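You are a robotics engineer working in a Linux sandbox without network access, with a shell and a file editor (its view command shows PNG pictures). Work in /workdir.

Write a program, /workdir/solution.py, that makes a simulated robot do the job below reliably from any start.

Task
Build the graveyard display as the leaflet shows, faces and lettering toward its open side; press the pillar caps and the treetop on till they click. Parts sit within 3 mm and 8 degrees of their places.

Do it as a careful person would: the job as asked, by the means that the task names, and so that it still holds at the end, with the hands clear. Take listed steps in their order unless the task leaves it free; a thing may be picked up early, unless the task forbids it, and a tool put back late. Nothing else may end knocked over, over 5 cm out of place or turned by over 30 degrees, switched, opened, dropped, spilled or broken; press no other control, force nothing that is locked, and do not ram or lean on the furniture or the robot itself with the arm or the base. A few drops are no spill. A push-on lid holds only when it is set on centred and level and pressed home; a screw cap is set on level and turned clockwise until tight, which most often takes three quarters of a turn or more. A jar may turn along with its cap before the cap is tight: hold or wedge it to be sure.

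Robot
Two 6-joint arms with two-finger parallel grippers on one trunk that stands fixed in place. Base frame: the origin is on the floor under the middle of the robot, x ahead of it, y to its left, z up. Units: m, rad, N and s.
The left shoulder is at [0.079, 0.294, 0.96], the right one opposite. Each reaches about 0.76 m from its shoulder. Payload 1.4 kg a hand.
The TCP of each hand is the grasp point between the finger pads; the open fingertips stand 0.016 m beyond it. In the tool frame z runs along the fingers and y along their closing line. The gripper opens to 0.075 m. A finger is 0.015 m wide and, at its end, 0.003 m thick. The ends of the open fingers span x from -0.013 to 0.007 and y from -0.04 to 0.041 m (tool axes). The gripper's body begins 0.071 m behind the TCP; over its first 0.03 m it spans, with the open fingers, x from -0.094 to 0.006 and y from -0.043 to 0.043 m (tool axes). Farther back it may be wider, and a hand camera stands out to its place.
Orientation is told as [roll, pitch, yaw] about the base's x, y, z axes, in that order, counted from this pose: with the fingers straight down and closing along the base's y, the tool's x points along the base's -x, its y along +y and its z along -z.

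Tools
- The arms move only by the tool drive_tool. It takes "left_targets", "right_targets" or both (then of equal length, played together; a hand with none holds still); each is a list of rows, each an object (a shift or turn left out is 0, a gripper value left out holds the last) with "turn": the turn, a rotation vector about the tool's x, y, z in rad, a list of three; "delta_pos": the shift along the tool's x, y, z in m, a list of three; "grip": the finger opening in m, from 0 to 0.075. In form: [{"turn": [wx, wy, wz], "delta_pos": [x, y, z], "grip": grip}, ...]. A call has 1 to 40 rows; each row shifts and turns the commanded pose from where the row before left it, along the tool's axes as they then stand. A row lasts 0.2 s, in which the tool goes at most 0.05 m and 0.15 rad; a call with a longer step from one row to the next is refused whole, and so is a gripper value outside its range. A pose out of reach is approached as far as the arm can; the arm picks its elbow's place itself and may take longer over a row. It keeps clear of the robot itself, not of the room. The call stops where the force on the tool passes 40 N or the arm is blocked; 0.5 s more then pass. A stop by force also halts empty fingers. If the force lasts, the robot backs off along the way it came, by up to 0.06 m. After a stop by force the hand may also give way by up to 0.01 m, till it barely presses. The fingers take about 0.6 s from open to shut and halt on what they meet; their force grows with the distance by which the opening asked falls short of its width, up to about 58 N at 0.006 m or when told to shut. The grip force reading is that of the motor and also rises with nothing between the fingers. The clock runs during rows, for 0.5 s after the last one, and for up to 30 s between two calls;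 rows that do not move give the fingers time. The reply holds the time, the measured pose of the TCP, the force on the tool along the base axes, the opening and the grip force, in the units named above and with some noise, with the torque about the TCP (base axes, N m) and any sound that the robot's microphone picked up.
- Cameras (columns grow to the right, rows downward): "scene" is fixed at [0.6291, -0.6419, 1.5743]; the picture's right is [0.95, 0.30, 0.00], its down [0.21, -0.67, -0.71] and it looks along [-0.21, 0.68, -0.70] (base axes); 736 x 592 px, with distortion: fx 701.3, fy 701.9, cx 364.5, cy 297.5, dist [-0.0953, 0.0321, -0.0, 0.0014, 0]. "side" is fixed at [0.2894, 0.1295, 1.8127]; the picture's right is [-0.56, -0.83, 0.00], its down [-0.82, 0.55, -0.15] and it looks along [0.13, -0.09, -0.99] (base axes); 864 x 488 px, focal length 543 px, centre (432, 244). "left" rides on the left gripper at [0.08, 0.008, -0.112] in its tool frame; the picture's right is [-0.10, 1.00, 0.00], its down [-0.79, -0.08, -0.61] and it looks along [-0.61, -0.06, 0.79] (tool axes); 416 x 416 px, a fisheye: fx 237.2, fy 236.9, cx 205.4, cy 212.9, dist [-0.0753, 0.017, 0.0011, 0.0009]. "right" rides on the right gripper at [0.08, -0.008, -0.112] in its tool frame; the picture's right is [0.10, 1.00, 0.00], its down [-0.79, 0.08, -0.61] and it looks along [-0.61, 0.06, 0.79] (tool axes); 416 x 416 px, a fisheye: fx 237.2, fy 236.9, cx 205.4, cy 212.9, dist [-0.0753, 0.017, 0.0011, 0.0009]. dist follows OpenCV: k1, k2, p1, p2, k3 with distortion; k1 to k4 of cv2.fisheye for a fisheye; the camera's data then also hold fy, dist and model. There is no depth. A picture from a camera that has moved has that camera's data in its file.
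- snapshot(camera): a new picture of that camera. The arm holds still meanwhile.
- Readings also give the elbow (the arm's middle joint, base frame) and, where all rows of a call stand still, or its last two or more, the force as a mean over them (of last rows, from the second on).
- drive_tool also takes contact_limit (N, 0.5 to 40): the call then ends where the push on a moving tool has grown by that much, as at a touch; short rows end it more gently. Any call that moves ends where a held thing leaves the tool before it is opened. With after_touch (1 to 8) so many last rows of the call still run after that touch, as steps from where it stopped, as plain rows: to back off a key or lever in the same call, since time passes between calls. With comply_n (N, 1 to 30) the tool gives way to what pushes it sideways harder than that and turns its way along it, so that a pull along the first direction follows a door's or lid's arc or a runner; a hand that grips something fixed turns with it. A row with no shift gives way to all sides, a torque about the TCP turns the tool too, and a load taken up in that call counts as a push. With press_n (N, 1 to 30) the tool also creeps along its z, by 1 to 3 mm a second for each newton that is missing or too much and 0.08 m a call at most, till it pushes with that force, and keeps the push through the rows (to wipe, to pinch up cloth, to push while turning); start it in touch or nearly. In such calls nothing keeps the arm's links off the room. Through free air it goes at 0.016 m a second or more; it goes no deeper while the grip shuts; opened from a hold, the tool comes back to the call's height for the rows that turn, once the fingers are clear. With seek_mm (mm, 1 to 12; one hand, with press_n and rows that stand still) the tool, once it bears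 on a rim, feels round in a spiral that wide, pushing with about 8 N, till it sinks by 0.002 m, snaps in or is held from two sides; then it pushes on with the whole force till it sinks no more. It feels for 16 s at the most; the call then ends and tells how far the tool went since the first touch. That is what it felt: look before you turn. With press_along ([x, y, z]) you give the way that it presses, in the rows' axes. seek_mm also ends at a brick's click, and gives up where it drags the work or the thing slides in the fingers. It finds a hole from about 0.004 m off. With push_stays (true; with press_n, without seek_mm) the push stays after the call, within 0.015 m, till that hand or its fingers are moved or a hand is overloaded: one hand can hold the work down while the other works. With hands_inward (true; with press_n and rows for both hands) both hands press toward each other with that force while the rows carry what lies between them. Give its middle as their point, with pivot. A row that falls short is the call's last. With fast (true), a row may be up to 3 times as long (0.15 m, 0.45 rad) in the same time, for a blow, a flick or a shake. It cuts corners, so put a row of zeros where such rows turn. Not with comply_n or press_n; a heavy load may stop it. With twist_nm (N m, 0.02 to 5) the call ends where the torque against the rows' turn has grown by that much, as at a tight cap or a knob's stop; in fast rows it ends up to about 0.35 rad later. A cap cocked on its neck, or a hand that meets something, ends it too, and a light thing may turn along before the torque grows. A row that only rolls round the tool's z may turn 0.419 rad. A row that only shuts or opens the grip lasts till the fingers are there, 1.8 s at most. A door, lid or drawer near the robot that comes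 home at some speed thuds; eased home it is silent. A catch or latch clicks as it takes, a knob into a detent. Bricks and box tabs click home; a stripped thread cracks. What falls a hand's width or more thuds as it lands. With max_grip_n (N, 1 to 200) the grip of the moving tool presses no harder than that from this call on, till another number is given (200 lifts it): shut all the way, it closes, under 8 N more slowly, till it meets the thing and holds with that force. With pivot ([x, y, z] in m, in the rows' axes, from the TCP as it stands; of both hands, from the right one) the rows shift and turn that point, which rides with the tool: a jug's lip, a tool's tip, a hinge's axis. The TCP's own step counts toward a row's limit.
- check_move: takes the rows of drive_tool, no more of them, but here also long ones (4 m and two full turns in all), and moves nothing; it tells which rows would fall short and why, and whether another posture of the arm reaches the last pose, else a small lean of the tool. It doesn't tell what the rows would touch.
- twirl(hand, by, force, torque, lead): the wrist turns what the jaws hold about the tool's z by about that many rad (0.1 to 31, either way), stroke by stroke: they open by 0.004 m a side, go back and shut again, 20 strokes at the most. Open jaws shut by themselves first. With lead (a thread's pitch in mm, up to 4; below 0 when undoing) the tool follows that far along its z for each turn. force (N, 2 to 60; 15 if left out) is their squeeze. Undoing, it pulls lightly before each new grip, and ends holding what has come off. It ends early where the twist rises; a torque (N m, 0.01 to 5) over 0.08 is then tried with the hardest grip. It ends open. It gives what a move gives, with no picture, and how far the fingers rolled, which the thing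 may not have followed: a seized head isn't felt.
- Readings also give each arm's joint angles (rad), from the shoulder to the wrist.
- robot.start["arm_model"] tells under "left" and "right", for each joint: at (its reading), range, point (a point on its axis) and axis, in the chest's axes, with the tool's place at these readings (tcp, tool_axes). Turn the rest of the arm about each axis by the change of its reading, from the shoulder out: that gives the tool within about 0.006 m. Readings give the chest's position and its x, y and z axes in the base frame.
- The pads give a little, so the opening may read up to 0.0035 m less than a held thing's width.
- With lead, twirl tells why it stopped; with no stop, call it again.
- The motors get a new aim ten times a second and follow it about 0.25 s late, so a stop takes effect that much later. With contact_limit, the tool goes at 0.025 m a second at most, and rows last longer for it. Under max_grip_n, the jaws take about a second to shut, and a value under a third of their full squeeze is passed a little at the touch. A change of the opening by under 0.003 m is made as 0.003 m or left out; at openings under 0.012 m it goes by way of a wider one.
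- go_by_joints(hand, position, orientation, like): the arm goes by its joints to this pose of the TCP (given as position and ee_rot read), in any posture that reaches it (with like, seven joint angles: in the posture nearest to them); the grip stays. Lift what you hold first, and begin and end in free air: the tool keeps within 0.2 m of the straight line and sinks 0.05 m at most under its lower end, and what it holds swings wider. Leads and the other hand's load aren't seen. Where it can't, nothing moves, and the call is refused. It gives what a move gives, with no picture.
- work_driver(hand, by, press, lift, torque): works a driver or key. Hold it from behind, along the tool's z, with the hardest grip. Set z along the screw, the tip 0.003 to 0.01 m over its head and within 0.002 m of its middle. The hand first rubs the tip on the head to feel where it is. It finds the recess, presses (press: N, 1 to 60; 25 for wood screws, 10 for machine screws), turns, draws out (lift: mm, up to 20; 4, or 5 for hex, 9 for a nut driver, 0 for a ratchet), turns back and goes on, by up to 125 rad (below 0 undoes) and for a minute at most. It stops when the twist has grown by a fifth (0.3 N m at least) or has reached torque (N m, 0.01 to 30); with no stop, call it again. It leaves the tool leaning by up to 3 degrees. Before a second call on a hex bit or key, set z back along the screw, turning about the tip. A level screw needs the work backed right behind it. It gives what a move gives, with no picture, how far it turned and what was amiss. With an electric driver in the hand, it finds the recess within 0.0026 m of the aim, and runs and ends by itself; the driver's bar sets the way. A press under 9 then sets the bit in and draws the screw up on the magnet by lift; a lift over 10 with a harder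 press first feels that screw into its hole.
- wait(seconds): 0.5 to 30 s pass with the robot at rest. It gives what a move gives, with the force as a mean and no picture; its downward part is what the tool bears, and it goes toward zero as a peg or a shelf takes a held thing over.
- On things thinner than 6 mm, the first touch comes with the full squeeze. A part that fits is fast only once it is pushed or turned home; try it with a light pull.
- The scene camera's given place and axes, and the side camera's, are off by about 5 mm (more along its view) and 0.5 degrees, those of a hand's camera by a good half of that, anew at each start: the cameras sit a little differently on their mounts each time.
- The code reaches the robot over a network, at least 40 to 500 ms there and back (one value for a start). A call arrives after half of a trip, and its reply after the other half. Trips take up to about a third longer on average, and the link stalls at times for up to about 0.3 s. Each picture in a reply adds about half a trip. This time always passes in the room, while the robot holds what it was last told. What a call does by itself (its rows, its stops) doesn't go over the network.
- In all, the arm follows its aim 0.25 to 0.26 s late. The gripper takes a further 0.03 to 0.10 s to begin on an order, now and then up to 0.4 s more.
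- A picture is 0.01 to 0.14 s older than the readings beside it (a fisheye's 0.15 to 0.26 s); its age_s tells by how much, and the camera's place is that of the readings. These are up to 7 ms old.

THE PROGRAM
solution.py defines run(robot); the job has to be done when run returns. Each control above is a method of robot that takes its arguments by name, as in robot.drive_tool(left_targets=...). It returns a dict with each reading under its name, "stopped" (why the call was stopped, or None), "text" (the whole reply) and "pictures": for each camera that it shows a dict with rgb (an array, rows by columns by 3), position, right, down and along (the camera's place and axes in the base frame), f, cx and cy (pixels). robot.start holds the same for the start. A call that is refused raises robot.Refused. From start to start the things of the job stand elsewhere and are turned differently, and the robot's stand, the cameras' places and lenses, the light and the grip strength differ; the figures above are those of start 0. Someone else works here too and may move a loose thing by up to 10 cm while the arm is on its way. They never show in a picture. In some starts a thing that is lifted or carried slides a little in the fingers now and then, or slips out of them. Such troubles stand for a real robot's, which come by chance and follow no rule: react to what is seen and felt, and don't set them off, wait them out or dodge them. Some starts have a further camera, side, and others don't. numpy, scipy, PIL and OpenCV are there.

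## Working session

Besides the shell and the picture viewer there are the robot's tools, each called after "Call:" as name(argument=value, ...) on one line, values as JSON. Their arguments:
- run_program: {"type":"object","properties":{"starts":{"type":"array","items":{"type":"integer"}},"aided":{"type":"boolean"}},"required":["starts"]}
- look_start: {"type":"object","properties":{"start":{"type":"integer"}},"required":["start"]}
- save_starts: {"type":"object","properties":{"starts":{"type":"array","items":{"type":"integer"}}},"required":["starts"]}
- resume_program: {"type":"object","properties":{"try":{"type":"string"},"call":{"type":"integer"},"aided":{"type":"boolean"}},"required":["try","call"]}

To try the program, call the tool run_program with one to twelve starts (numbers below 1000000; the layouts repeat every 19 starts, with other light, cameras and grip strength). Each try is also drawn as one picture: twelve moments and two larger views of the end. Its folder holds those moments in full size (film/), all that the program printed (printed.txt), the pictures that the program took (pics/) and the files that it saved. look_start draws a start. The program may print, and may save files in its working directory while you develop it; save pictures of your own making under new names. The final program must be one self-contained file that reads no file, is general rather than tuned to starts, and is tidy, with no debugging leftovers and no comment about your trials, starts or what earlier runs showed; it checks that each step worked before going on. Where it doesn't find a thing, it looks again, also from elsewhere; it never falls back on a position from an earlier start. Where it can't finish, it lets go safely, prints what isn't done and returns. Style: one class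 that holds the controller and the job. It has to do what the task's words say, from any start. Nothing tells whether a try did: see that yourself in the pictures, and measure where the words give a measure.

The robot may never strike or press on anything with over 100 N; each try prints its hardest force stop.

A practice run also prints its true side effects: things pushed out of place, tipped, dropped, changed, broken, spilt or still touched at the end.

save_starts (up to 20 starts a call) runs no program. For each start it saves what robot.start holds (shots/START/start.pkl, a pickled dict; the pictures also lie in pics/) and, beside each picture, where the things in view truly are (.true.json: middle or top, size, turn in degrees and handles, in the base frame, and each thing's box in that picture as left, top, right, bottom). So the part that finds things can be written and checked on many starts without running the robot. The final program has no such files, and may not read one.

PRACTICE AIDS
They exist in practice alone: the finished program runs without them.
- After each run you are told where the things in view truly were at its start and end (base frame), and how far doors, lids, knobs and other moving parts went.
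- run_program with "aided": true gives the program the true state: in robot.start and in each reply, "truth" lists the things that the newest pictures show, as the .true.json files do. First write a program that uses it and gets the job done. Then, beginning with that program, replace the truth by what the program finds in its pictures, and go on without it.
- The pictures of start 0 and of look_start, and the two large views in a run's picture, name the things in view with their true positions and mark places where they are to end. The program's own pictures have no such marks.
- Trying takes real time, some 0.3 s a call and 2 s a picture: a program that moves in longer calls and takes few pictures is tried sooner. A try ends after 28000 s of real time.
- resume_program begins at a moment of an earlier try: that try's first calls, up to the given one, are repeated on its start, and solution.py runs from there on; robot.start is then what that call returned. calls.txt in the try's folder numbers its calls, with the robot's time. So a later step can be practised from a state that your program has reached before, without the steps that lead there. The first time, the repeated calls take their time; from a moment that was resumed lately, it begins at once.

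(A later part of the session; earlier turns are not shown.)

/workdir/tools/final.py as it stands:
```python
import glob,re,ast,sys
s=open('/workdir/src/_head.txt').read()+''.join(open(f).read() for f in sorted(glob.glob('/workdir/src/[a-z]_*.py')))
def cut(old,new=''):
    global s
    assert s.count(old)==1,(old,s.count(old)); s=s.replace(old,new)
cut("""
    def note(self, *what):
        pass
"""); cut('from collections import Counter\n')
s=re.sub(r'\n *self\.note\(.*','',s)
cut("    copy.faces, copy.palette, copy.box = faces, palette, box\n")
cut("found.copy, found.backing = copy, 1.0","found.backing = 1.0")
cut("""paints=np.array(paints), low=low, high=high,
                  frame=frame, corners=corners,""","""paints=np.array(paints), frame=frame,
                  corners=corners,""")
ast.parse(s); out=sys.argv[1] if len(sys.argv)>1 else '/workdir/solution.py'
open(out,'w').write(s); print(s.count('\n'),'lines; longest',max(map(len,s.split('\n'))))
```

```bash
cd /workdir && sed -n 345,400p src/h_handle.py; grep -n "def read" -A32 src/e_core.py; grep -n "def step" -A75 src/i_job.py; tail -5 runs/096_start384/calls.txt
```

```text
                lower(max(rim - 7 * MM, -2 * MM, bottom), 4)
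                misses.append(self.relate(base, arm)[0])
                self.note("try", offset(), aside, seat, arm)
                if seat.kind.name == "cap":
                    thing.fast = offset()[2] < rim - 1.5 * MM and self.click(arm, thing.place[:3, 3], self.where(thing)[:3, 3])
                    if thing.fast:
                        return
                elif offset()[2] < rim - 3 * MM:
                    if sink():
                        return
                    lower(rim + 3 * MM, 3)
                    bottom = floor()
                elif len(misses) <= 2:
                    touching = self.relate(base, thing)[0]
                    touching[2, 3] += rim - 0.7 * MM - offset()[2]
                    self.fuse([sighting(base, thing, touching, np.diag([0, 0, (0.7 * MM) ** -2, 0, 0, 0]))])
        self.glide(arm, tool(rim + HOVER), 3)
        self.balks.append((seat.name, tool(0)[:3, :3]))
        thing.setbacks, self.doubtful = thing.setbacks + 1, self.doubtful or bool(seat.on)
        raise RuntimeError(f"the {thing.kind.name} does not go in")

    def click(self, arm, tip, over, hardest=34):
        """Press down ever harder with a point of the tool, keeping it over a point, for as long as something resists.

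        Tells whether something clicked."""
        start = shifted(self.where(arm), (over - apply(self.where(arm), tip)) * [1, 1, 0])
        point, trim, heard = apply(start, tip), np.zeros(3), self.clicks
        for force in range(6, hardest + 1, 4):
            drift = apply(self.where(arm), tip) - point
            if norm(drift) > (8 + 0.2 * force) * MM:
                break
            trim -= 0.6 * drift * [1, 1, 0]
            reply = self.press(arm, self.readings_for(arm, shifted(start, trim + drift * Z)), -Z * force, point)
            self.note("press", force, (apply(self.where(arm), tip) - point) / MM, arm.force, reply["stopped"], self.clicks - heard)
            self.check_push(arm)
            if self.clicks > heard or reply["stopped"]:
                break
        self.ease(arm)
        return self.clicks > heard

    def check_push(self, arm):
        """If the tool rests far from its aim and hardly pushes, the robot has taken the measured pose for its aim unasked."""
        self.note("push", float(norm(arm.aim[:3, 3] - arm.position) * 1e3), float(norm(arm.force)))
        if norm(arm.aim[:3, 3] - arm.position) > 0.025 + 0.01 * norm(arm.force):
            self.rebase(arm, arm.angles + arm.way * JOINT_LAG, 12)

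    def ease(self, arm):
        """Take back a push. The robot may have done so already, which a short first step shows."""
        resting_angles = arm.angles
        self.send(arm, [arm.command + 0.06 * (resting_angles - arm.command)])
        self.check_push(arm)
        self.press(arm, resting_angles, np.zeros(3), np.zeros(3))

    def place(self, thing, seat, move):
        """Put the held thing into a seat, let go and see how it stands."""
        arm, base = move.arm, getattr(self, seat.base)
125:    def read(self, reply):
126-        self.clicks += "snap" in reply.get("text", "")
127-        for arm in self.arms:
128-            name = arm.name + "_"
129-            angles = np.array(reply[name + "joint angles"])[JOINT_READINGS]
130-            arm.position = np.array(reply[name + "position"]) - arm_root(arm.side)[:3, 3]
131-            frames = arm_frames(arm.side, angles)
132-            slope = arm_jacobian(arm.side, frames)[:3]
133-            angles = angles + slope.T @ np.linalg.solve(slope @ slope.T + 0.01 * np.eye(3),
134-                                                        arm.position - arm.bias - frames[6, :3, 3])
135-            change = angles - arm.angles
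136-            if np.abs(change).max() > 0.003 or norm(slope @ change) > 0.4 * MM:
137-                arm.way = np.clip(arm.way + change / JOINT_PLAY * (np.abs(change) > 0.001), -1, 1)
138-                arm.angles = angles
139-                self.wander(arm, np.exp(-norm(change) / 0.6))
140-            arm.overstretched = angles[2] < ELBOW_BEND + 0.01
141-            arm.gap = reply[name + "finger_gap"]
142-            arm.squeeze = reply[name + "grip_force"]
143-            arm.force = np.array(reply.get(name + "mean force") or reply[name + "ft_force"])
144-
145-    def wander(self, arm, kept):
146-        own = slice(arm.slot.start, arm.slot.start + 6)
147-        arm.flaws[:6] *= kept
148-        self.covariance[own] *= kept
149-        self.covariance[:, own] *= kept
150-        self.covariance[own, own] += np.diag((1 - kept * kept) * FLAW_SPREADS[:6] ** 2)
151-
152:    def readings_for(self, arm, tool):
153-        """The joint readings at which the tool truly has this pose, coming from where it is."""
154-        q = solve_arm(arm.side, inverse(arm.root.place) @ tool)[0]
155-        way = np.clip(arm.way + (q - self.posture(arm)) / 0.002, -1, 1)
156-        return q - flaw_table(arm.side, q - arm.flaws[6:12], way) @ arm.flaws
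157-
158-    @staticmethod
159-    def rebase(arm, command, doubt):
160-        """Take it that the robot holds this command, give or take so many times its usual noise."""
161-        arm.command, arm.aim = command, arm_frames(arm.side, command)[6]
162-        back = lever(-arm.aim[:3, 3])
163-        arm.doubt[:6] = arm.doubt[:, :6] = 0
164-        arm.doubt[:6, :6] = doubt ** 2 * back @ AIM_NOISE @ back.T
165-
166-    def send(self, arm, commands, grip=None, **options):
167-        """Drive through commanded joint angles, one row each, setting the fingers halfway. Rows count to four decimals only.
168-
169-        After a stop the robot has taken the measured pose for its aim."""
170-        rows, aim = [], arm.aim
171-        for q in commands:
172-            step = inverse(aim) @ arm_frames(arm.side, q)[6]
173-            shift, spin = step[:3, 3].round(4), turn_vector(step[:3, :3]).round(4)
174-            rows.append({"delta_pos": shift.tolist(), "turn": spin.tolist()})
175-            aim = aim @ pose(shift, turn(spin))
176-        if grip is not None:
177-            rows[len(rows) // 2]["grip"] = float(grip)
178-        reply = self.robot.drive_tool(**{arm.name + "_targets": rows}, **options)
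179-        arm.command, arm.aim = commands[-1], aim
180-        self.read(reply)
181-        self.note("reply", reply)
182-        reply["cut short"] = bool(reply["stopped"]) or "out of reach" in reply["text"]
183-        if reply["cut short"]:
184-            self.rebase(arm, arm.angles + arm.way * JOINT_LAG * (not reply["stopped"]), 12)
171:    def step(self):
172-        """Do the next thing that the job needs. Tells whether there was any."""
173-        self.busy, self.reserved = None, []
174-        held = [arm.held for arm in self.arms if arm.held]
175-        if not self.surveyed:
176-            self.survey()
177-            return True
178-        if self.plinth.lost:
179-            self.search(self.plinth)
180-            return True
181-        self.take_stock()
182-        seat = next((seat for seat in SEATS if not self.done(seat)), None)
183-        stage = "whole" if seat is None else seat.kind.name if seat.kind.name in ("pillar", "cap") else None
184-        lost = [thing for thing in self.parts if thing.lost and thing.searches < (4 if seat and thing.kind is seat.kind else 2)]
185-        strays = [thing for thing in self.parts if not thing.lost and thing not in self.seated.values() and not held
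186-                  and np.all(np.abs(apply(self.relate(self.plinth, thing)[0], thing.shape.middle)[:2]) < 0.09)]
187-        unsized = [thing for thing in self.parts if not thing.lost and not thing.sized and thing.parent is None]
188-        patience = len(self.seated) + sum(thing.failures for thing in self.parts)
189-        better = seat and self.plinth.failures < 3 + patience and self.better_place()
190-        if better:
191-            swept = [apply(shifted(self.where(self.plinth), k * better[0]), self.plinth.shape.solids[0].corners) for k in (0, 1)]
192-            self.reserved = [make_obstacle(model([solid(np.vstack(swept) / MM, "grass")]), np.eye(4), 0.012)]
193-        if self.doubtful and self.seated:
194-            self.audit()
195-        elif held and (better or seat is None or held[0].kind is not seat.kind or held[0].setbacks > 1 and held[0].setbacks % 3 != 1):
196-            self.carry(held)
197-        elif unsized and not held:
198-            self.size_up(unsized[0])
199-        elif lost and not held:
200-            self.search(min(lost, key=lambda thing: thing.searches))
201-        elif stage and stage not in self.audited and not held:
202-            self.audit()
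203-            if all(self.done(other) for other in SEATS[:SEATS.index(seat) if seat else None]):
204-                self.audited.add(stage)
205-        elif seat is None:
206-            return False
207-        elif any(thing.kind is not seat.kind for thing in strays):
208-            self.carry([thing for thing in strays if thing.kind is not seat.kind][:1])
209-        elif better and better[1]:
210-            self.carry(better[1])
211-        elif better:
212-            self.drag(better[0])
213-        elif seat.name in self.seated:
214-            self.press_treetop(seat)
215-        else:
216-            self.fill(seat, strays)
217-        return True
218-
219-    def blame(self, thing):
220-        """Count a failure against a thing. After every second one a loose part is looked for anew."""
221-        thing.failures += 1
222-        thing.setbacks += 1
223-        if thing.failures % 2 == 0 and thing in self.parts and thing.parent not in self.arms and thing not in self.seated.values():
224-            self.lose(thing)
225-
226-    def build(self):
227-        """Work until the display stands, or until too much has gone wrong."""
228-        troubles, shaken = 0, False
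229-        for _ in range(200):
230-            self.note("keep", "")
231-            try:
232-                if shaken:
233-                    shaken = False
234-                    for arm in self.arms:
235-                        self.retreat(arm)
236-                if not self.step():
237-                    break
238-            except Exception as trouble:
239-                self.note("trouble", trouble)
240-                print(f"Setback: {trouble}.")
241-                troubles, shaken = troubles + 1, True
242-                if self.busy:
243-                    self.blame(self.busy)
244-                if troubles > 30:
245-                    break
246-        self.finish()
1070 2435.8 s drive_tool
1071 2437.7 s drive_tool
1072 2438.7 s drive_tool
1073 2440.8 s drive_tool
1074 2445.5 s drive_tool
```

```bash
cd /workdir && cp solution.py tmp/final_097.py
```

```text
(no output)
```

Call:
run_program(starts=[396,397,398,399,400,401,402,403,404,405,406,407])

```text
start 396: the program ran to its end; ended at 1323 s after 625 calls; force stops 0; side effects: none; picture: runs/097_start396/film.png
truly, at the start (base frame, m): display plinth middle [0.546, 0.081, 0.753], turned -92.0 degrees; stone pillar middle [0.662, 0.352, 0.772], turned 143.0 degrees; stone pillar middle [0.357, 0.262, 0.772], turned -5.0 degrees; stone pillar middle [0.418, 0.228, 0.772], turned 111.0 degrees; stone pillar middle [0.448, 0.307, 0.772], turned 26.0 degrees; fence panel middle [0.585, 0.255, 0.766], turned -90.0 degrees; fence panel middle [0.547, 0.255, 0.766], turned -90.0 degrees; fence panel middle [0.509, 0.255, 0.766], turned -90.0 degrees; headstone middle [0.481, -0.067, 0.767], turned 153.0 degrees; stone cross middle [0.55, -0.141, 0.773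], turned -90.0 degrees; tree trunk middle [0.55, -0.195, 0.78], turned -90.0 degrees; moss mound middle [0.363, 0.001, 0.753], turned 126.0 degrees; orange model pumpkin middle [0.439, -0.196, 0.755], turned -5.0 degrees; yellow model pumpkin middle [0.613, -0.16, 0.752], turned 120.0 degrees; model ghost middle [0.471, -0.113, 0.76], turned -153.0 degrees; tiny doll middle [0.368, -0.14, 0.762], turned -112.0 degrees
truly, at the end (base frame, m): display plinth middle [0.409, 0.088, 0.753], turned -91.0 degrees; stone pillar middle [0.34, 0.021, 0.776], turned 89.0 degrees; stone pillar middle [0.478, 0.155, 0.776], turned -1.0 degrees; stone pillar middle [0.476, 0.019, 0.776], turned 89.0 degrees; stone pillar middle [0.342, 0.157, 0.776], turned -1.0 degrees; fence panel middle [0.407, 0.021, 0.778], turned -1.0 degrees; fence panel middle [0.411, 0.156, 0.778], turned -1.0 degrees; fence panel middle [0.477, 0.087, 0.778], turned -91.0 degrees; headstone middle [0.447, 0.084, 0.771], turned -91.0 degrees; stone cross middle [0.446, 0.046, 0.773], turned -90.0 degrees; tree trunk middle [0.446, 0.124, 0.779], turned -43.0 degrees; moss mound middle [0.413, 0.084, 0.757], turned 89.0 degrees; orange model pumpkin middle [0.403, 0.047, 0.771], turned -147.0 degrees; yellow model pumpkin middle [0.368, 0.126, 0.768], turned 159.0 degrees; model ghost middle [0.408, 0.127, 0.776], turned -89.0 degrees; tiny doll middle [0.36, 0.083, 0.778], turned -90.0 degrees
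The graveyard display is built.

start 397: the program ran to its end; ended at 1632 s after 738 calls; force stops 0; side effects: none; picture: runs/097_start397/film.png
truly, at the start (base frame, m): display plinth middle [0.567, 0.113, 0.753], turned -90.0 degrees; stone pillar middle [0.413, 0.227, 0.772], turned -149.0 degrees; stone pillar middle [0.507, 0.285, 0.772], turned -49.0 degrees; stone pillar middle [0.499, -0.02, 0.772], turned 74.0 degrees; stone pillar middle [0.503, 0.348, 0.772], turned -59.0 degrees; fence panel middle [0.635, 0.305, 0.766], turned -90.0 degrees; fence panel middle [0.597, 0.305, 0.766], turned -90.0 degrees; fence panel middle [0.559, 0.305, 0.766], turned -90.0 degrees; headstone middle [0.485, 0.231, 0.767], turned -91.0 degrees; stone cross middle [0.6, -0.091, 0.773], turned -90.0 degrees; tree trunk middle [0.6, -0.145, 0.78], turned -90.0 degrees; moss mound middle [0.447, 0.149, 0.753], turned -76.0 degrees; orange model pumpkin middle [0.386, -0.088, 0.755], turned 97.0 degrees; yellow model pumpkin middle [0.378, -0.159, 0.752], turned -115.0 degrees; model ghost middle [0.64, -0.183, 0.76], turned -165.0 degrees; tiny doll middle [0.645, -0.011, 0.762], turned -144.0 degrees
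truly, at the end (base frame, m): display plinth middle [0.449, 0.119, 0.753], turned -88.0 degrees; stone pillar middle [0.515, 0.189, 0.776], turned -88.0 degrees; stone pillar middle [0.52, 0.054, 0.776], turned -178.0 degrees; stone pillar middle [0.378, 0.184, 0.776], turned 2.0 degrees; stone pillar middle [0.384, 0.048, 0.776], turned -88.0 degrees; fence panel middle [0.452, 0.051, 0.778], turned 3.0 degrees; fence panel middle [0.446, 0.186, 0.778], turned 2.0 degrees; fence panel middle [0.517, 0.122, 0.778], turned 92.0 degrees; headstone middle [0.487, 0.116, 0.771], turned -88.0 degrees; stone cross middle [0.489, 0.079, 0.773], turned -88.0 degrees; tree trunk middle [0.484, 0.156, 0.779], turned 27.0 degrees; moss mound middle [0.453, 0.115, 0.757], turned -87.0 degrees; orange model pumpkin middle [0.445, 0.077, 0.771], turned 125.0 degrees; yellow model pumpkin middle [0.406, 0.153, 0.768], turned -48.0 degrees; model ghost middle [0.446, 0.157, 0.776], turned -87.0 degrees; tiny doll middle [0.401, 0.111, 0.778], turned -85.0 degrees
Setback: there is no room for the hand.
Setback: the pillar does not go in.
The graveyard display is built.

start 398: the program ran to its end; ended at 1232 s after 590 calls; force stops 0; side effects: none; picture: runs/097_start398/film.png
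truly, at the start (base frame, m): display plinth middle [0.532, 0.053, 0.753], turned -88.0 degrees; stone pillar middle [0.433, 0.291, 0.772], turned -168.0 degrees; stone pillar middle [0.696, 0.331, 0.772], turned -170.0 degrees; stone pillar middle [0.329, 0.241, 0.772], turned 118.0 degrees; stone pillar middle [0.42, 0.243, 0.772], turned 129.0 degrees; fence panel middle [0.585, 0.255, 0.766], turned -90.0 degrees; fence panel middle [0.547, 0.255, 0.766], turned -90.0 degrees; fence panel middle [0.509, 0.255, 0.766], turned -90.0 degrees; headstone middle [0.39, -0.119, 0.767], turned 172.0 degrees; stone cross middle [0.55, -0.141, 0.773], turned -90.0 degrees; tree trunk middle [0.55, -0.195, 0.78], turned -90.0 degrees; moss mound middle [0.377, -0.012, 0.753], turned -31.0 degrees; orange model pumpkin middle [0.436, -0.174, 0.755], turned 153.0 degrees; yellow model pumpkin middle [0.334, -0.124, 0.752], turned 95.0 degrees; model ghost middle [0.449, 0.19, 0.76], turned -137.0 degrees; tiny doll middle [0.594, -0.071, 0.762], turned -107.0 degrees
truly, at the end (base frame, m): display plinth middle [0.438, 0.048, 0.753], turned -87.0 degrees; stone pillar middle [0.366, 0.113, 0.776], turned -177.0 degrees; stone pillar middle [0.373, -0.023, 0.776], turned 93.0 degrees; stone pillar middle [0.502, 0.119, 0.776], turned -177.0 degrees; stone pillar middle [0.509, -0.016, 0.776], turned 93.0 degrees; fence panel middle [0.441, -0.019, 0.778], turned 3.0 degrees; fence panel middle [0.434, 0.116, 0.778], turned 3.0 degrees; fence panel middle [0.506, 0.052, 0.778], turned -87.0 degrees; headstone middle [0.476, 0.046, 0.771], turned -86.0 degrees; stone cross middle [0.478, 0.009, 0.773], turned -87.0 degrees; tree trunk middle [0.472, 0.086, 0.779],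 turned -62.0 degrees; moss mound middle [0.442, 0.044, 0.757], turned 93.0 degrees; orange model pumpkin middle [0.434, 0.007, 0.771], turned 134.0 degrees; yellow model pumpkin middle [0.394, 0.082, 0.768], turned -68.0 degrees; model ghost middle [0.434, 0.086, 0.776], turned -88.0 degrees; tiny doll middle [0.39, 0.041, 0.778], turned -88.0 degrees
The graveyard display is built.

start 399: the program ran to its end; ended at 1619 s after 740 calls; force stops 0; side effects: none; picture: runs/097_start399/film.png
truly, at the start (base frame, m): display plinth middle [0.567, 0.063, 0.753], turned -90.0 degrees; stone pillar middle [0.355, 0.227, 0.772], turned 8.0 degrees; stone pillar middle [0.445, 0.305, 0.772], turned 159.0 degrees; stone pillar middle [0.509, 0.186, 0.772], turned 110.0 degrees; stone pillar middle [0.401, 0.273, 0.772], turned 6.0 degrees; fence panel middle [0.635, 0.255, 0.766], turned -90.0 degrees; fence panel middle [0.597, 0.255, 0.766], turned -90.0 degrees; fence panel middle [0.559, 0.255, 0.766], turned -90.0 degrees; headstone middle [0.524, -0.148, 0.767], turned -7.0 degrees; stone cross middle [0.6, -0.141, 0.773], turned -90.0 degrees; tree trunk middle [0.6, -0.195, 0.78], turned -90.0 degrees; moss mound middle [0.517, -0.09, 0.753], turned -38.0 degrees; orange model pumpkin middle [0.456, -0.201, 0.755], turned -29.0 degrees; yellow model pumpkin middle [0.404, 0.213, 0.752], turned -120.0 degrees; model ghost middle [0.388, -0.084, 0.76], turned -57.0 degrees; tiny doll middle [0.715, -0.146, 0.762], turned -45.0 degrees
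truly, at the end (base frame, m): display plinth middle [0.449, 0.028, 0.753], turned -87.0 degrees; stone pillar middle [0.378, 0.093, 0.776], turned 3.0 degrees; stone pillar middle [0.521, -0.036, 0.776], turned -177.0 degrees; stone pillar middle [0.385, -0.043, 0.776], turned 3.0 degrees; stone pillar middle [0.514, 0.099, 0.776], turned 3.0 degrees; fence panel middle [0.452, -0.039, 0.778], turned 3.0 degrees; fence panel middle [0.446, 0.096, 0.778], turned 3.0 degrees; fence panel middle [0.518, 0.032, 0.778], turned -87.0 degrees; headstone middle [0.488, 0.026, 0.771], turned -87.0 degrees; stone cross middle [0.49, -0.012, 0.773], turned -87.0 degrees; tree trunk middle [0.484, 0.066, 0.779], turned -63.0 degrees; moss mound middle [0.454, 0.024, 0.757], turned 93.0 degrees; orange model pumpkin middle [0.446, -0.014, 0.771], turned -77.0 degrees; yellow model pumpkin middle [0.406, 0.062, 0.768], turned -173.0 degrees; model ghost middle [0.446, 0.067, 0.776], turned -91.0 degrees; tiny doll middle [0.401, 0.02, 0.778], turned -87.0 degrees
Setback: the fingers do not get to the cap.
Setback: the fingers do not get to the cap.
Setback: the fingers do not get to the cap.
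The graveyard display is built.

start 400: the program ran to its end; ended at 1202 s after 532 calls; force stops 0; side effects: none; picture: runs/097_start400/film.png
truly, at the start (base frame, m): display plinth middle [0.456, 0.021, 0.753], turned -91.0 degrees; stone pillar middle [0.563, 0.245, 0.772], turned 86.0 degrees; stone pillar middle [0.279, 0.262, 0.772], turned -115.0 degrees; stone pillar middle [0.284, 0.193, 0.772], turned 37.0 degrees; stone pillar middle [0.339, 0.22, 0.772], turned 169.0 degrees; fence panel middle [0.535, 0.205, 0.766], turned -90.0 degrees; fence panel middle [0.497, 0.205, 0.766], turned -90.0 degrees; fence panel middle [0.459, 0.205, 0.766], turned -90.0 degrees; headstone middle [0.567, -0.131, 0.767], turned 146.0 degrees; stone cross middle [0.5, -0.191, 0.773], turned -90.0 degrees; tree trunk middle [0.5, -0.245, 0.78], turned -90.0 degrees; moss mound middle [0.275, -0.075, 0.753], turned -167.0 degrees; orange model pumpkin middle [0.354, -0.195, 0.755], turned -104.0 degrees; yellow model pumpkin middle [0.636, -0.271, 0.752], turned 127.0 degrees; model ghost middle [0.391, -0.1, 0.76], turned 51.0 degrees; tiny doll middle [0.3, -0.212, 0.762], turned 9.0 degrees
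truly, at the end (base frame, m): display plinth middle [0.456, 0.021, 0.753], turned -91.0 degrees; stone pillar middle [0.387, -0.045, 0.776], turned 89.0 degrees; stone pillar middle [0.389, 0.091, 0.776], turned 89.0 degrees; stone pillar middle [0.523, -0.048, 0.776], turned -91.0 degrees; stone pillar middle [0.526, 0.088, 0.776], turned -91.0 degrees; fence panel middle [0.455, -0.047, 0.778], turned -1.0 degrees; fence panel middle [0.457, 0.09, 0.778], turned -1.0 degrees; fence panel middle [0.525, 0.02, 0.778], turned -91.0 degrees; headstone middle [0.494, 0.017, 0.771], turned -91.0 degrees; stone cross middle [0.493, -0.021, 0.773], turned -91.0 degrees; tree trunk middle [0.493, 0.057, 0.779], turned -52.0 degrees; moss mound middle [0.46, 0.017, 0.757], turned -91.0 degrees; orange model pumpkin middle [0.449, -0.02, 0.771], turned -64.0 degrees; yellow model pumpkin middle [0.415, 0.058, 0.768], turned 167.0 degrees; model ghost middle [0.454, 0.06, 0.776], turned -91.0 degrees; tiny doll middle [0.408, 0.017, 0.778], turned -90.0 degrees
The graveyard display is built.

start 401: the program ran to its end; ended at 1763 s after 727 calls; force stops 0; side effects: none; picture: runs/097_start401/film.png
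truly, at the start (base frame, m): display plinth middle [0.498, 0.115, 0.753], turned -92.0 degrees; stone pillar middle [0.278, 0.394, 0.772], turned 77.0 degrees; stone pillar middle [0.293, 0.256, 0.772], turned 135.0 degrees; stone pillar middle [0.368, 0.201, 0.772], turned -70.0 degrees; stone pillar middle [0.356, 0.293, 0.772], turned 171.0 degrees; fence panel middle [0.535, 0.305, 0.766], turned -90.0 degrees; fence panel middle [0.497, 0.305, 0.766], turned -90.0 degrees; fence panel middle [0.459, 0.305, 0.766], turned -90.0 degrees; headstone middle [0.546, -0.015, 0.745], turned -30.0 degrees; stone cross middle [0.5, -0.091, 0.773], turned -90.0 degrees; tree trunk middle [0.5, -0.145, 0.78], turned -90.0 degrees; moss mound middle [0.307, 0.011, 0.753], turned -82.0 degrees; orange model pumpkin middle [0.304, 0.173, 0.755], turned -43.0 degrees; yellow model pumpkin middle [0.308, 0.062, 0.752], turned -43.0 degrees; model ghost middle [0.361, 0.032, 0.76], turned 139.0 degrees; tiny doll middle [0.287, -0.097, 0.762], turned 135.0 degrees
truly, at the end (base frame, m): display plinth middle [0.498, 0.115, 0.753], turned -92.0 degrees; stone pillar middle [0.432, 0.185, 0.776], turned -92.0 degrees; stone pillar middle [0.428, 0.049, 0.776], turned 88.0 degrees; stone pillar middle [0.568, 0.18, 0.776], turned -2.0 degrees; stone pillar middle [0.564, 0.044, 0.776], turned 88.0 degrees; fence panel middle [0.496, 0.046, 0.778], turned 178.0 degrees; fence panel middle [0.566, 0.112, 0.778], turned -92.0 degrees; fence panel middle [0.501, 0.183, 0.778], turned -2.0 degrees; headstone middle [0.536, 0.109, 0.771], turned -92.0 degrees; stone cross middle [0.535, 0.071, 0.773], turned -92.0 degrees; tree trunk middle [0.535, 0.149, 0.779], turned 9.0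 degrees; moss mound middle [0.502, 0.111, 0.757], turned -92.0 degrees; orange model pumpkin middle [0.49, 0.074, 0.771], turned -86.0 degrees; yellow model pumpkin middle [0.457, 0.152, 0.768], turned -66.0 degrees; model ghost middle [0.497, 0.153, 0.776], turned -92.0 degrees; tiny doll middle [0.45, 0.111, 0.778], turned -92.0 degrees
Setback: the trunk has slipped out of the fingers.
Setback: no way to move the trunk.
The graveyard display is built.

start 402: the program ran to its end; ended at 1402 s after 600 calls; force stops 0; side effects: none; picture: runs/097_start402/film.png
truly, at the start (base frame, m): display plinth middle [0.494, 0.046, 0.753], turned -89.0 degrees; stone pillar middle [0.405, 0.186, 0.772], turned -5.0 degrees; stone pillar middle [0.285, 0.21, 0.772], turned -171.0 degrees; stone pillar middle [0.321, 0.288, 0.772], turned -166.0 degrees; stone pillar middle [0.267, 0.292, 0.772], turned 152.0 degrees; fence panel middle [0.535, 0.255, 0.766], turned -90.0 degrees; fence panel middle [0.497, 0.255, 0.766], turned -90.0 degrees; fence panel middle [0.459, 0.255, 0.766], turned -90.0 degrees; headstone middle [0.425, -0.131, 0.767], turned 92.0 degrees; stone cross middle [0.5, -0.141, 0.773], turned -90.0 degrees; tree trunk middle [0.5, -0.195, 0.78], turned -90.0 degrees; moss mound middle [0.274, -0.113, 0.753], turned -52.0 degrees; orange model pumpkin middle [0.325, -0.113, 0.755], turned -89.0 degrees; yellow model pumpkin middle [0.403, -0.198, 0.752], turned -156.0 degrees; model ghost middle [0.368, -0.076, 0.76], turned -90.0 degrees; tiny doll middle [0.572, -0.122, 0.762], turned -49.0 degrees
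truly, at the end (base frame, m): display plinth middle [0.494, 0.046, 0.753], turned -89.0 degrees; stone pillar middle [0.562, 0.114, 0.776], turned 1.0 degrees; stone pillar middle [0.563, -0.022, 0.776], turned 91.0 degrees; stone pillar middle [0.425, 0.113, 0.776], turned -179.0 degrees; stone pillar middle [0.427, -0.023, 0.776], turned 91.0 degrees; fence panel middle [0.495, -0.022, 0.778], turned 1.0 degrees; fence panel middle [0.494, 0.114, 0.778], turned 1.0 degrees; fence panel middle [0.562, 0.047, 0.778], turned -90.0 degrees; headstone middle [0.533, 0.042, 0.771], turned -89.0 degrees; stone cross middle [0.533, 0.004, 0.773], turned -90.0 degrees; tree trunk middle [0.53, 0.082, 0.779], turned -59.0 degrees; moss mound middle [0.498, 0.041, 0.757], turned -90.0 degrees; orange model pumpkin middle [0.489, 0.005, 0.771], turned 116.0 degrees; yellow model pumpkin middle [0.453, 0.081, 0.768], turned -114.0 degrees; model ghost middle [0.492, 0.083, 0.776], turned -91.0 degrees; tiny doll middle [0.446, 0.039, 0.778], turned -90.0 degrees
The graveyard display is built.

start 403: the program ran to its end; ended at 1358 s after 610 calls; force stops 0; side effects: none; picture: runs/097_start403/film.png
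truly, at the start (base frame, m): display plinth middle [0.52, 0.167, 0.753], turned -92.0 degrees; stone pillar middle [0.385, 0.191, 0.772], turned 154.0 degrees; stone pillar middle [0.327, 0.304, 0.772], turned -155.0 degrees; stone pillar middle [0.44, 0.357, 0.772], turned -11.0 degrees; stone pillar middle [0.617, 0.284, 0.772], turned -142.0 degrees; fence panel middle [0.585, 0.355, 0.766], turned -90.0 degrees; fence panel middle [0.547, 0.355, 0.766], turned -90.0 degrees; fence panel middle [0.509, 0.355, 0.766], turned -90.0 degrees; headstone middle [0.495, 0.009, 0.767], turned 91.0 degrees; stone cross middle [0.55, -0.041, 0.773], turned -90.0 degrees; tree trunk middle [0.55, -0.095, 0.78], turned -90.0 degrees; moss mound middle [0.433, -0.12, 0.753], turned -119.0 degrees; orange model pumpkin middle [0.369, -0.081, 0.755], turned 141.0 degrees; yellow model pumpkin middle [0.345, -0.002, 0.752], turned -145.0 degrees; model ghost middle [0.351, 0.15, 0.76], turned -175.0 degrees; tiny doll middle [0.591, 0.04, 0.762], turned -76.0 degrees
truly, at the end (base frame, m): display plinth middle [0.482, 0.191, 0.753], turned -93.0 degrees; stone pillar middle [0.417, 0.262, 0.776], turned -3.0 degrees; stone pillar middle [0.554, 0.255, 0.776], turned -93.0 degrees; stone pillar middle [0.547, 0.12, 0.776], turned -3.0 degrees; stone pillar middle [0.411, 0.126, 0.776], turned 177.0 degrees; fence panel middle [0.48, 0.122, 0.778], turned 178.0 degrees; fence panel middle [0.485, 0.259, 0.778], turned 177.0 degrees; fence panel middle [0.55, 0.187, 0.778], turned 87.0 degrees; headstone middle [0.52, 0.185, 0.771], turned -92.0 degrees; stone cross middle [0.519, 0.147, 0.773], turned -93.0 degrees; tree trunk middle [0.52, 0.225, 0.779], turned -76.0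 degrees; moss mound middle [0.487, 0.186, 0.757], turned -93.0 degrees; orange model pumpkin middle [0.474, 0.149, 0.771], turned 1.0 degrees; yellow model pumpkin middle [0.442, 0.228, 0.768], turned 47.0 degrees; model ghost middle [0.482, 0.229, 0.776], turned -92.0 degrees; tiny doll middle [0.434, 0.186, 0.778], turned -89.0 degrees
The graveyard display is built.

start 404: the program ran to its end; ended at 1549 s after 676 calls; force stops 0; side effects: none; picture: runs/097_start404/film.png
truly, at the start (base frame, m): display plinth middle [0.589, 0.019, 0.753], turned -84.0 degrees; stone pillar middle [0.446, 0.264, 0.772], turned 17.0 degrees; stone pillar middle [0.463, 0.009, 0.772], turned -19.0 degrees; stone pillar middle [0.461, 0.156, 0.772], turned 29.0 degrees; stone pillar middle [0.429, 0.196, 0.772], turned -172.0 degrees; fence panel middle [0.635, 0.205, 0.766], turned -90.0 degrees; fence panel middle [0.597, 0.205, 0.766], turned -90.0 degrees; fence panel middle [0.559, 0.205, 0.766], turned -90.0 degrees; headstone middle [0.712, -0.264, 0.767], turned -148.0 degrees; stone cross middle [0.6, -0.191, 0.773], turned -90.0 degrees; tree trunk middle [0.6, -0.245, 0.78], turned -90.0 degrees; moss mound middle [0.458, -0.101, 0.753], turned 85.0 degrees; orange model pumpkin middle [0.39, -0.07, 0.755], turned 146.0 degrees; yellow model pumpkin middle [0.485, -0.268, 0.752], turned -168.0 degrees; model ghost middle [0.658, -0.222, 0.76], turned -119.0 degrees; tiny doll middle [0.655, -0.303, 0.762], turned -24.0 degrees
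truly, at the end (base frame, m): display plinth middle [0.448, 0.011, 0.753], turned -83.0 degrees; stone pillar middle [0.523, -0.048, 0.776], turned 7.0 degrees; stone pillar middle [0.388, -0.064, 0.776], turned -83.0 degrees; stone pillar middle [0.372, 0.07, 0.776], turned 7.0 degrees; stone pillar middle [0.507, 0.087, 0.776], turned -173.0 degrees; fence panel middle [0.457, -0.056, 0.778], turned 7.0 degrees; fence panel middle [0.439, 0.079, 0.778], turned 7.0 degrees; fence panel middle [0.516, 0.019, 0.778], turned -83.0 degrees; headstone middle [0.486, 0.012, 0.771], turned -83.0 degrees; stone cross middle [0.491, -0.026, 0.773], turned -83.0 degrees; tree trunk middle [0.479, 0.052, 0.779], turned -58.0 degrees; moss mound middle [0.452, 0.007, 0.757], turned 97.0 degrees; orange model pumpkin middle [0.446, -0.03, 0.771], turned 134.0 degrees; yellow model pumpkin middle [0.402, 0.042, 0.768], turned 54.0 degrees; model ghost middle [0.442, 0.049, 0.776], turned -83.0 degrees; tiny doll middle [0.4, -0.001, 0.778], turned -84.0 degrees
The graveyard display is built.

start 405: the program ran to its end; ended at 2640 s after 891 calls; force stops 0; side effects: none; picture: runs/097_start405/film.png
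truly, at the start (base frame, m): display plinth middle [0.574, 0.132, 0.753], turned -89.0 degrees; stone pillar middle [0.425, 0.283, 0.772], turned 27.0 degrees; stone pillar middle [0.457, 0.176, 0.772], turned 67.0 degrees; stone pillar middle [0.706, 0.357, 0.772], turned -50.0 degrees; stone pillar middle [0.458, 0.242, 0.772], turned -128.0 degrees; fence panel middle [0.635, 0.305, 0.766], turned -90.0 degrees; fence panel middle [0.597, 0.305, 0.766], turned -90.0 degrees; fence panel middle [0.559, 0.305, 0.766], turned -90.0 degrees; headstone middle [0.645, -0.223, 0.767], turned -15.0 degrees; stone cross middle [0.6, -0.091, 0.773], turned -90.0 degrees; tree trunk middle [0.6, -0.145, 0.78], turned -90.0 degrees; moss mound middle [0.649, -0.002, 0.753], turned -114.0 degrees; orange model pumpkin middle [0.52, 0.252, 0.755], turned 160.0 degrees; yellow model pumpkin middle [0.476, 0.337, 0.752], turned 94.0 degrees; model ghost middle [0.738, -0.182, 0.76], turned 156.0 degrees; tiny doll middle [0.449, 0.011, 0.762], turned -155.0 degrees
truly, at the end (base frame, m): display plinth middle [0.441, 0.128, 0.753], turned -87.0 degrees; stone pillar middle [0.425, 0.283, 0.772], turned 27.0 degrees; stone pillar middle [0.392, 0.338, 0.772], turned 120.0 degrees; stone pillar middle [0.557, 0.22, 0.749], turned -107.0 degrees; stone pillar middle [0.458, 0.242, 0.772], turned -128.0 degrees; fence panel middle [0.635, 0.305, 0.766], turned -90.0 degrees; fence panel middle [0.597, 0.305, 0.766], turned -90.0 degrees; fence panel middle [0.562, 0.305, 0.766], turned -90.0 degrees; headstone middle [0.645, -0.223, 0.767], turned -15.0 degrees; stone cross middle [0.481, 0.089, 0.773], turned -86.0 degrees; tree trunk middle [0.6, -0.145, 0.78], turned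 -90.0 degrees; moss mound middle [0.445, 0.124, 0.757], turned 93.0 degrees; orange model pumpkin middle [0.437, 0.086, 0.771], turned 133.0 degrees; yellow model pumpkin middle [0.396, 0.162, 0.768], turned -109.0 degrees; model ghost middle [0.738, -0.182, 0.76], turned 156.0 degrees; tiny doll middle [0.449, 0.011, 0.762], turned -155.0 degrees
Setback: no clear route.
Setback: the fingers did not get the headstone.
Setback: the fingers did not get the headstone.
Setback: the fingers did not get the headstone.
Setback: the fingers did not get the headstone.
Setback: the fingers did not get the headstone.
Setback: the headstone is not where it was.
Setback: the fingers do not get to the headstone.
Setback: the headstone is not where it was.
Setback: the fingers do not get to the headstone.
Setback: the headstone is not where it was.
Setback: there is no room for the hand.
Setback: the fingers do not get to the headstone.
Setback: the fingers do not get to the headstone.
Setback: the headstone is not where it was.
Setback: the fingers did not get the headstone.
Setback: the headstone is not where it was.
Setback: the headstone is not where it was.
Setback: the headstone is not where it was.
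Setback: the headstone is not where it was.
Setback: no headstone is to be found.
Setback: no headstone is to be found.
Setback: no headstone is to be found.
Setback: no headstone is to be found.
Setback: no headstone is to be found.
Setback: no headstone is to be found.
Setback: no headstone is to be found.
Setback: no headstone is to be found.
Setback: no headstone is to be found.
Setback: no headstone is to be found.
Setback: no headstone is to be found.
Not done: headstone, doll, ghost, trunk, back left pillar, back right pillar, front left pillar, front right pillar, back fence, left fence, right fence, back left cap, back right cap, front left cap, front right cap, treetop.

start 406: the program ran to its end; ended at 1929 s after 905 calls; force stops 0; side effects: none; picture: runs/097_start406/film.png
truly, at the start (base frame, m): display plinth middle [0.609, 0.001, 0.753], turned -40.0 degrees; stone pillar middle [0.35, 0.056, 0.772], turned 129.0 degrees; stone pillar middle [0.537, 0.31, 0.772], turned -75.0 degrees; stone pillar middle [0.496, -0.08, 0.772], turned -39.0 degrees; stone pillar middle [0.377, 0.105, 0.772], turned 14.0 degrees; fence panel middle [0.516, 0.17, 0.766], turned -45.0 degrees; fence panel middle [0.489, 0.143, 0.766], turned -45.0 degrees; fence panel middle [0.462, 0.116, 0.766], turned -45.0 degrees; headstone middle [0.564, 0.166, 0.767], turned 111.0 degrees; stone cross middle [0.771, -0.135, 0.773], turned -45.0 degrees; tree trunk middle [0.81, -0.173, 0.78], turned -45.0 degrees; moss mound middle [0.427, -0.088, 0.753], turned -79.0 degrees; orange model pumpkin middle [0.559, -0.238, 0.755], turned 52.0 degrees; yellow model pumpkin middle [0.621, -0.224, 0.752], turned 99.0 degrees; model ghost middle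 [0.448, 0.022, 0.76], turned 160.0 degrees; tiny doll middle [0.581, -0.19, 0.762], turned 87.0 degrees
truly, at the end (base frame, m): display plinth middle [0.496, -0.089, 0.753], turned -41.0 degrees; stone pillar middle [0.592, -0.081, 0.776], turned 49.0 degrees; stone pillar middle [0.503, -0.185, 0.776], turned -131.0 degrees; stone pillar middle [0.488, 0.007, 0.776], turned 49.0 degrees; stone pillar middle [0.4, -0.096, 0.776], turned 49.0 degrees; fence panel middle [0.548, -0.133, 0.778], turned -130.0 degrees; fence panel middle [0.444, -0.044, 0.778], turned -130.0 degrees; fence panel middle [0.54, -0.037, 0.778], turned -41.0 degrees; headstone middle [0.524, -0.062, 0.771], turned -40.0 degrees; stone cross middle [0.552, -0.087, 0.773], turned -41.0 degrees; tree trunk middle [0.492, -0.038, 0.779], turned -48.0 degrees; moss mound middle [0.501, -0.088, 0.757], turned 140.0 degrees; orange model pumpkin middle [0.523, -0.12, 0.771], turned -88.0 degrees; yellow model pumpkin middle [0.441, -0.097, 0.768], turned 136.0 degrees; model ghost middle [0.466, -0.066, 0.776], turned -36.0 degrees; tiny doll middle [0.469, -0.13, 0.778], turned -39.0 degrees
The graveyard display is built.

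start 407: the program ran to its end; ended at 1300 s after 632 calls; force stops 0; side effects: none; picture: runs/097_start407/film.png
truly, at the start (base frame, m): display plinth middle [0.595, 0.121, 0.753], turned -93.0 degrees; stone pillar middle [0.419, 0.39, 0.772], turned 149.0 degrees; stone pillar middle [0.5, 0.363, 0.772], turned -5.0 degrees; stone pillar middle [0.464, 0.301, 0.772], turned -54.0 degrees; stone pillar middle [0.396, 0.236, 0.772], turned 110.0 degrees; fence panel middle [0.635, 0.305, 0.766], turned -90.0 degrees; fence panel middle [0.597, 0.305, 0.766], turned -90.0 degrees; fence panel middle [0.559, 0.305, 0.766], turned -90.0 degrees; headstone middle [0.454, -0.126, 0.767], turned -126.0 degrees; stone cross middle [0.6, -0.091, 0.773], turned -90.0 degrees; tree trunk middle [0.6, -0.145, 0.78], turned -90.0 degrees; moss mound middle [0.431, -0.07, 0.753], turned 176.0 degrees; orange model pumpkin middle [0.39, -0.019, 0.755], turned 92.0 degrees; yellow model pumpkin middle [0.468, 0.127, 0.752], turned -55.0 degrees; model ghost middle [0.543, 0.0, 0.76], turned -116.0 degrees; tiny doll middle [0.494, -0.02, 0.762], turned -154.0 degrees
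truly, at the end (base frame, m): display plinth middle [0.451, 0.127, 0.753], turned -91.0 degrees; stone pillar middle [0.518, 0.058, 0.776], turned 89.0 degrees; stone pillar middle [0.382, 0.06, 0.776], turned -1.0 degrees; stone pillar middle [0.384, 0.196, 0.776], turned -91.0 degrees; stone pillar middle [0.52, 0.194, 0.776], turned 89.0 degrees; fence panel middle [0.45, 0.058, 0.778], turned 179.0 degrees; fence panel middle [0.452, 0.194, 0.778], turned 179.0 degrees; fence panel middle [0.519, 0.125, 0.778], turned 89.0 degrees; headstone middle [0.489, 0.122, 0.771], turned -91.0 degrees; stone cross middle [0.488, 0.085, 0.773], turned -91.0 degrees; tree trunk middle [0.488, 0.162, 0.779], turned -43.0 degrees; moss mound middle [0.455, 0.123, 0.757], turned 89.0 degrees; orange model pumpkin middle [0.445, 0.085, 0.771], turned 109.0 degrees; yellow model pumpkin middle [0.409, 0.163, 0.768], turned -57.0 degrees; model ghost middle [0.45, 0.164, 0.776], turned -91.0 degrees; tiny doll middle [0.403, 0.121, 0.778], turned -89.0 degrees
The graveyard display is built.
```

```bash
cd /workdir; python tools/ends.py 097 2; cat tools/measure.py | head -40; ls runs/097_start405 runs/097_start405/pics | head -30; ls runs/097_start405/pics | wc -l; cat tools/pic.py
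```

```text
# measure.py FILE: lines "start: x y yaw | 4 pillars | 3 fences | headstone cross trunk mound orange yellow ghost doll" (mm, deg; x y z yaw each)
import sys,numpy as np
P=[(-68,68),(68,68),(-68,-68),(68,-68)]; F=[(0,68,0),(-68,0,90),(68,0,90)]
O=[('headstone',4,38,771,360),('cross',42,38,773,180),('trunk',-36,36,779,0),('mound',4,4,757,180),('orange',42,-6,771,0),('yellow',-36,-42,768,0),('ghost',-38,-2,776,360),('doll',6,-49.5,778,360)]
w=lambda a,p:(a+p/2)%p-p/2
for line in open(sys.argv[1]):
    name,rest=line.split(':'); v=np.array(rest.replace('|',' ').split(),float); px,py,pyaw=v[:3]; rows=v[3:].reshape(15,4)
    c,s=np.cos(np.radians(pyaw)),np.sin(np.radians(pyaw)); loc=(rows[:,:2]-(px,py))@np.array([[c,-s],[s,c]]); out=[]
    for k,(l,r) in enumerate(zip(loc,rows)):
        if k<4: n,d,dz,a='pillar',min(np.hypot(*(l-p)) for p in P),r[2]-776,w(r[3]-pyaw,90)
        elif k<7: f=min(F,key=lambda f:np.hypot(*(l-f[:2]))); n,d,dz,a='fence',np.hypot(*(l-f[:2])),r[2]-778,w(r[3]-pyaw-f[2],180)
        else: n,x,y,z,p=O[k-7]; d,dz,a=np.hypot(*(l-(x,y))),r[2]-z,w(r[3]-pyaw,p) if p else 0
        out.append((n,d,dz,a))
    d=max(out,key=lambda o:o[1]); a=max(out,key=lambda o:abs(o[3]))
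    print(name,'worst shift %.1f mm (%s), height %d mm, turn %d deg (%s)'%(d[1],d[0],max(abs(o[2]) for o in out),a[3],a[0]))
runs/097_start405:
calls.txt
film
film.png
pics
printed.txt
solution.py

runs/097_start405/pics:
000_left.json
000_left.png
000_right.json
000_right.png
000_scene.json
000_scene.png
000_side.json
000_side.png
006_left.json
006_left.png
009_left.json
009_left.png
012_left.json
012_left.png
014_left.json
014_left.png
018_left.json
018_left.png
021_left.json
021_left.png
024_left.json
664
import sys,glob,cv2,numpy as np
sys.path.insert(0,'/workdir/tools'); from tile import tile
# pic.py RUN call... : the pictures taken at these calls (snapshot calls), cropped
d='/workdir/runs/'+sys.argv[1]; snaps=[int(l.split()[0]) for l in open(d+'/calls.txt') if 'snapshot' in l]
fs=[f for f in sorted(glob.glob(d+'/pics/*.png'),key=lambda f:int(f.split('/')[-1].split('_')[0]) if f.split('/')[-1][0].isdigit() else 0) if '/000_' not in f and '_end' not in f]
full='full' in sys.argv; snaps=snaps[-len(fs):]; ims=[]; names=[]
for n in [int(x) for x in sys.argv[2:] if x!='full']:
    k=int(np.argmin(np.abs(np.array(snaps)-n))); im=cv2.imread(fs[k])[::-1,::-1]
    im=im if full else cv2.resize(im[120:340,100:320],None,fx=1.5,fy=1.5,interpolation=cv2.INTER_CUBIC)
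    ims.append((255*(im/255.)**.7).astype('uint8')); names.append(str(snaps[k]))
print(len(fs),len(snaps)); cv2.imwrite('/workdir/tmp/a.png',tile(ims,4 if not full else 3,names))
```

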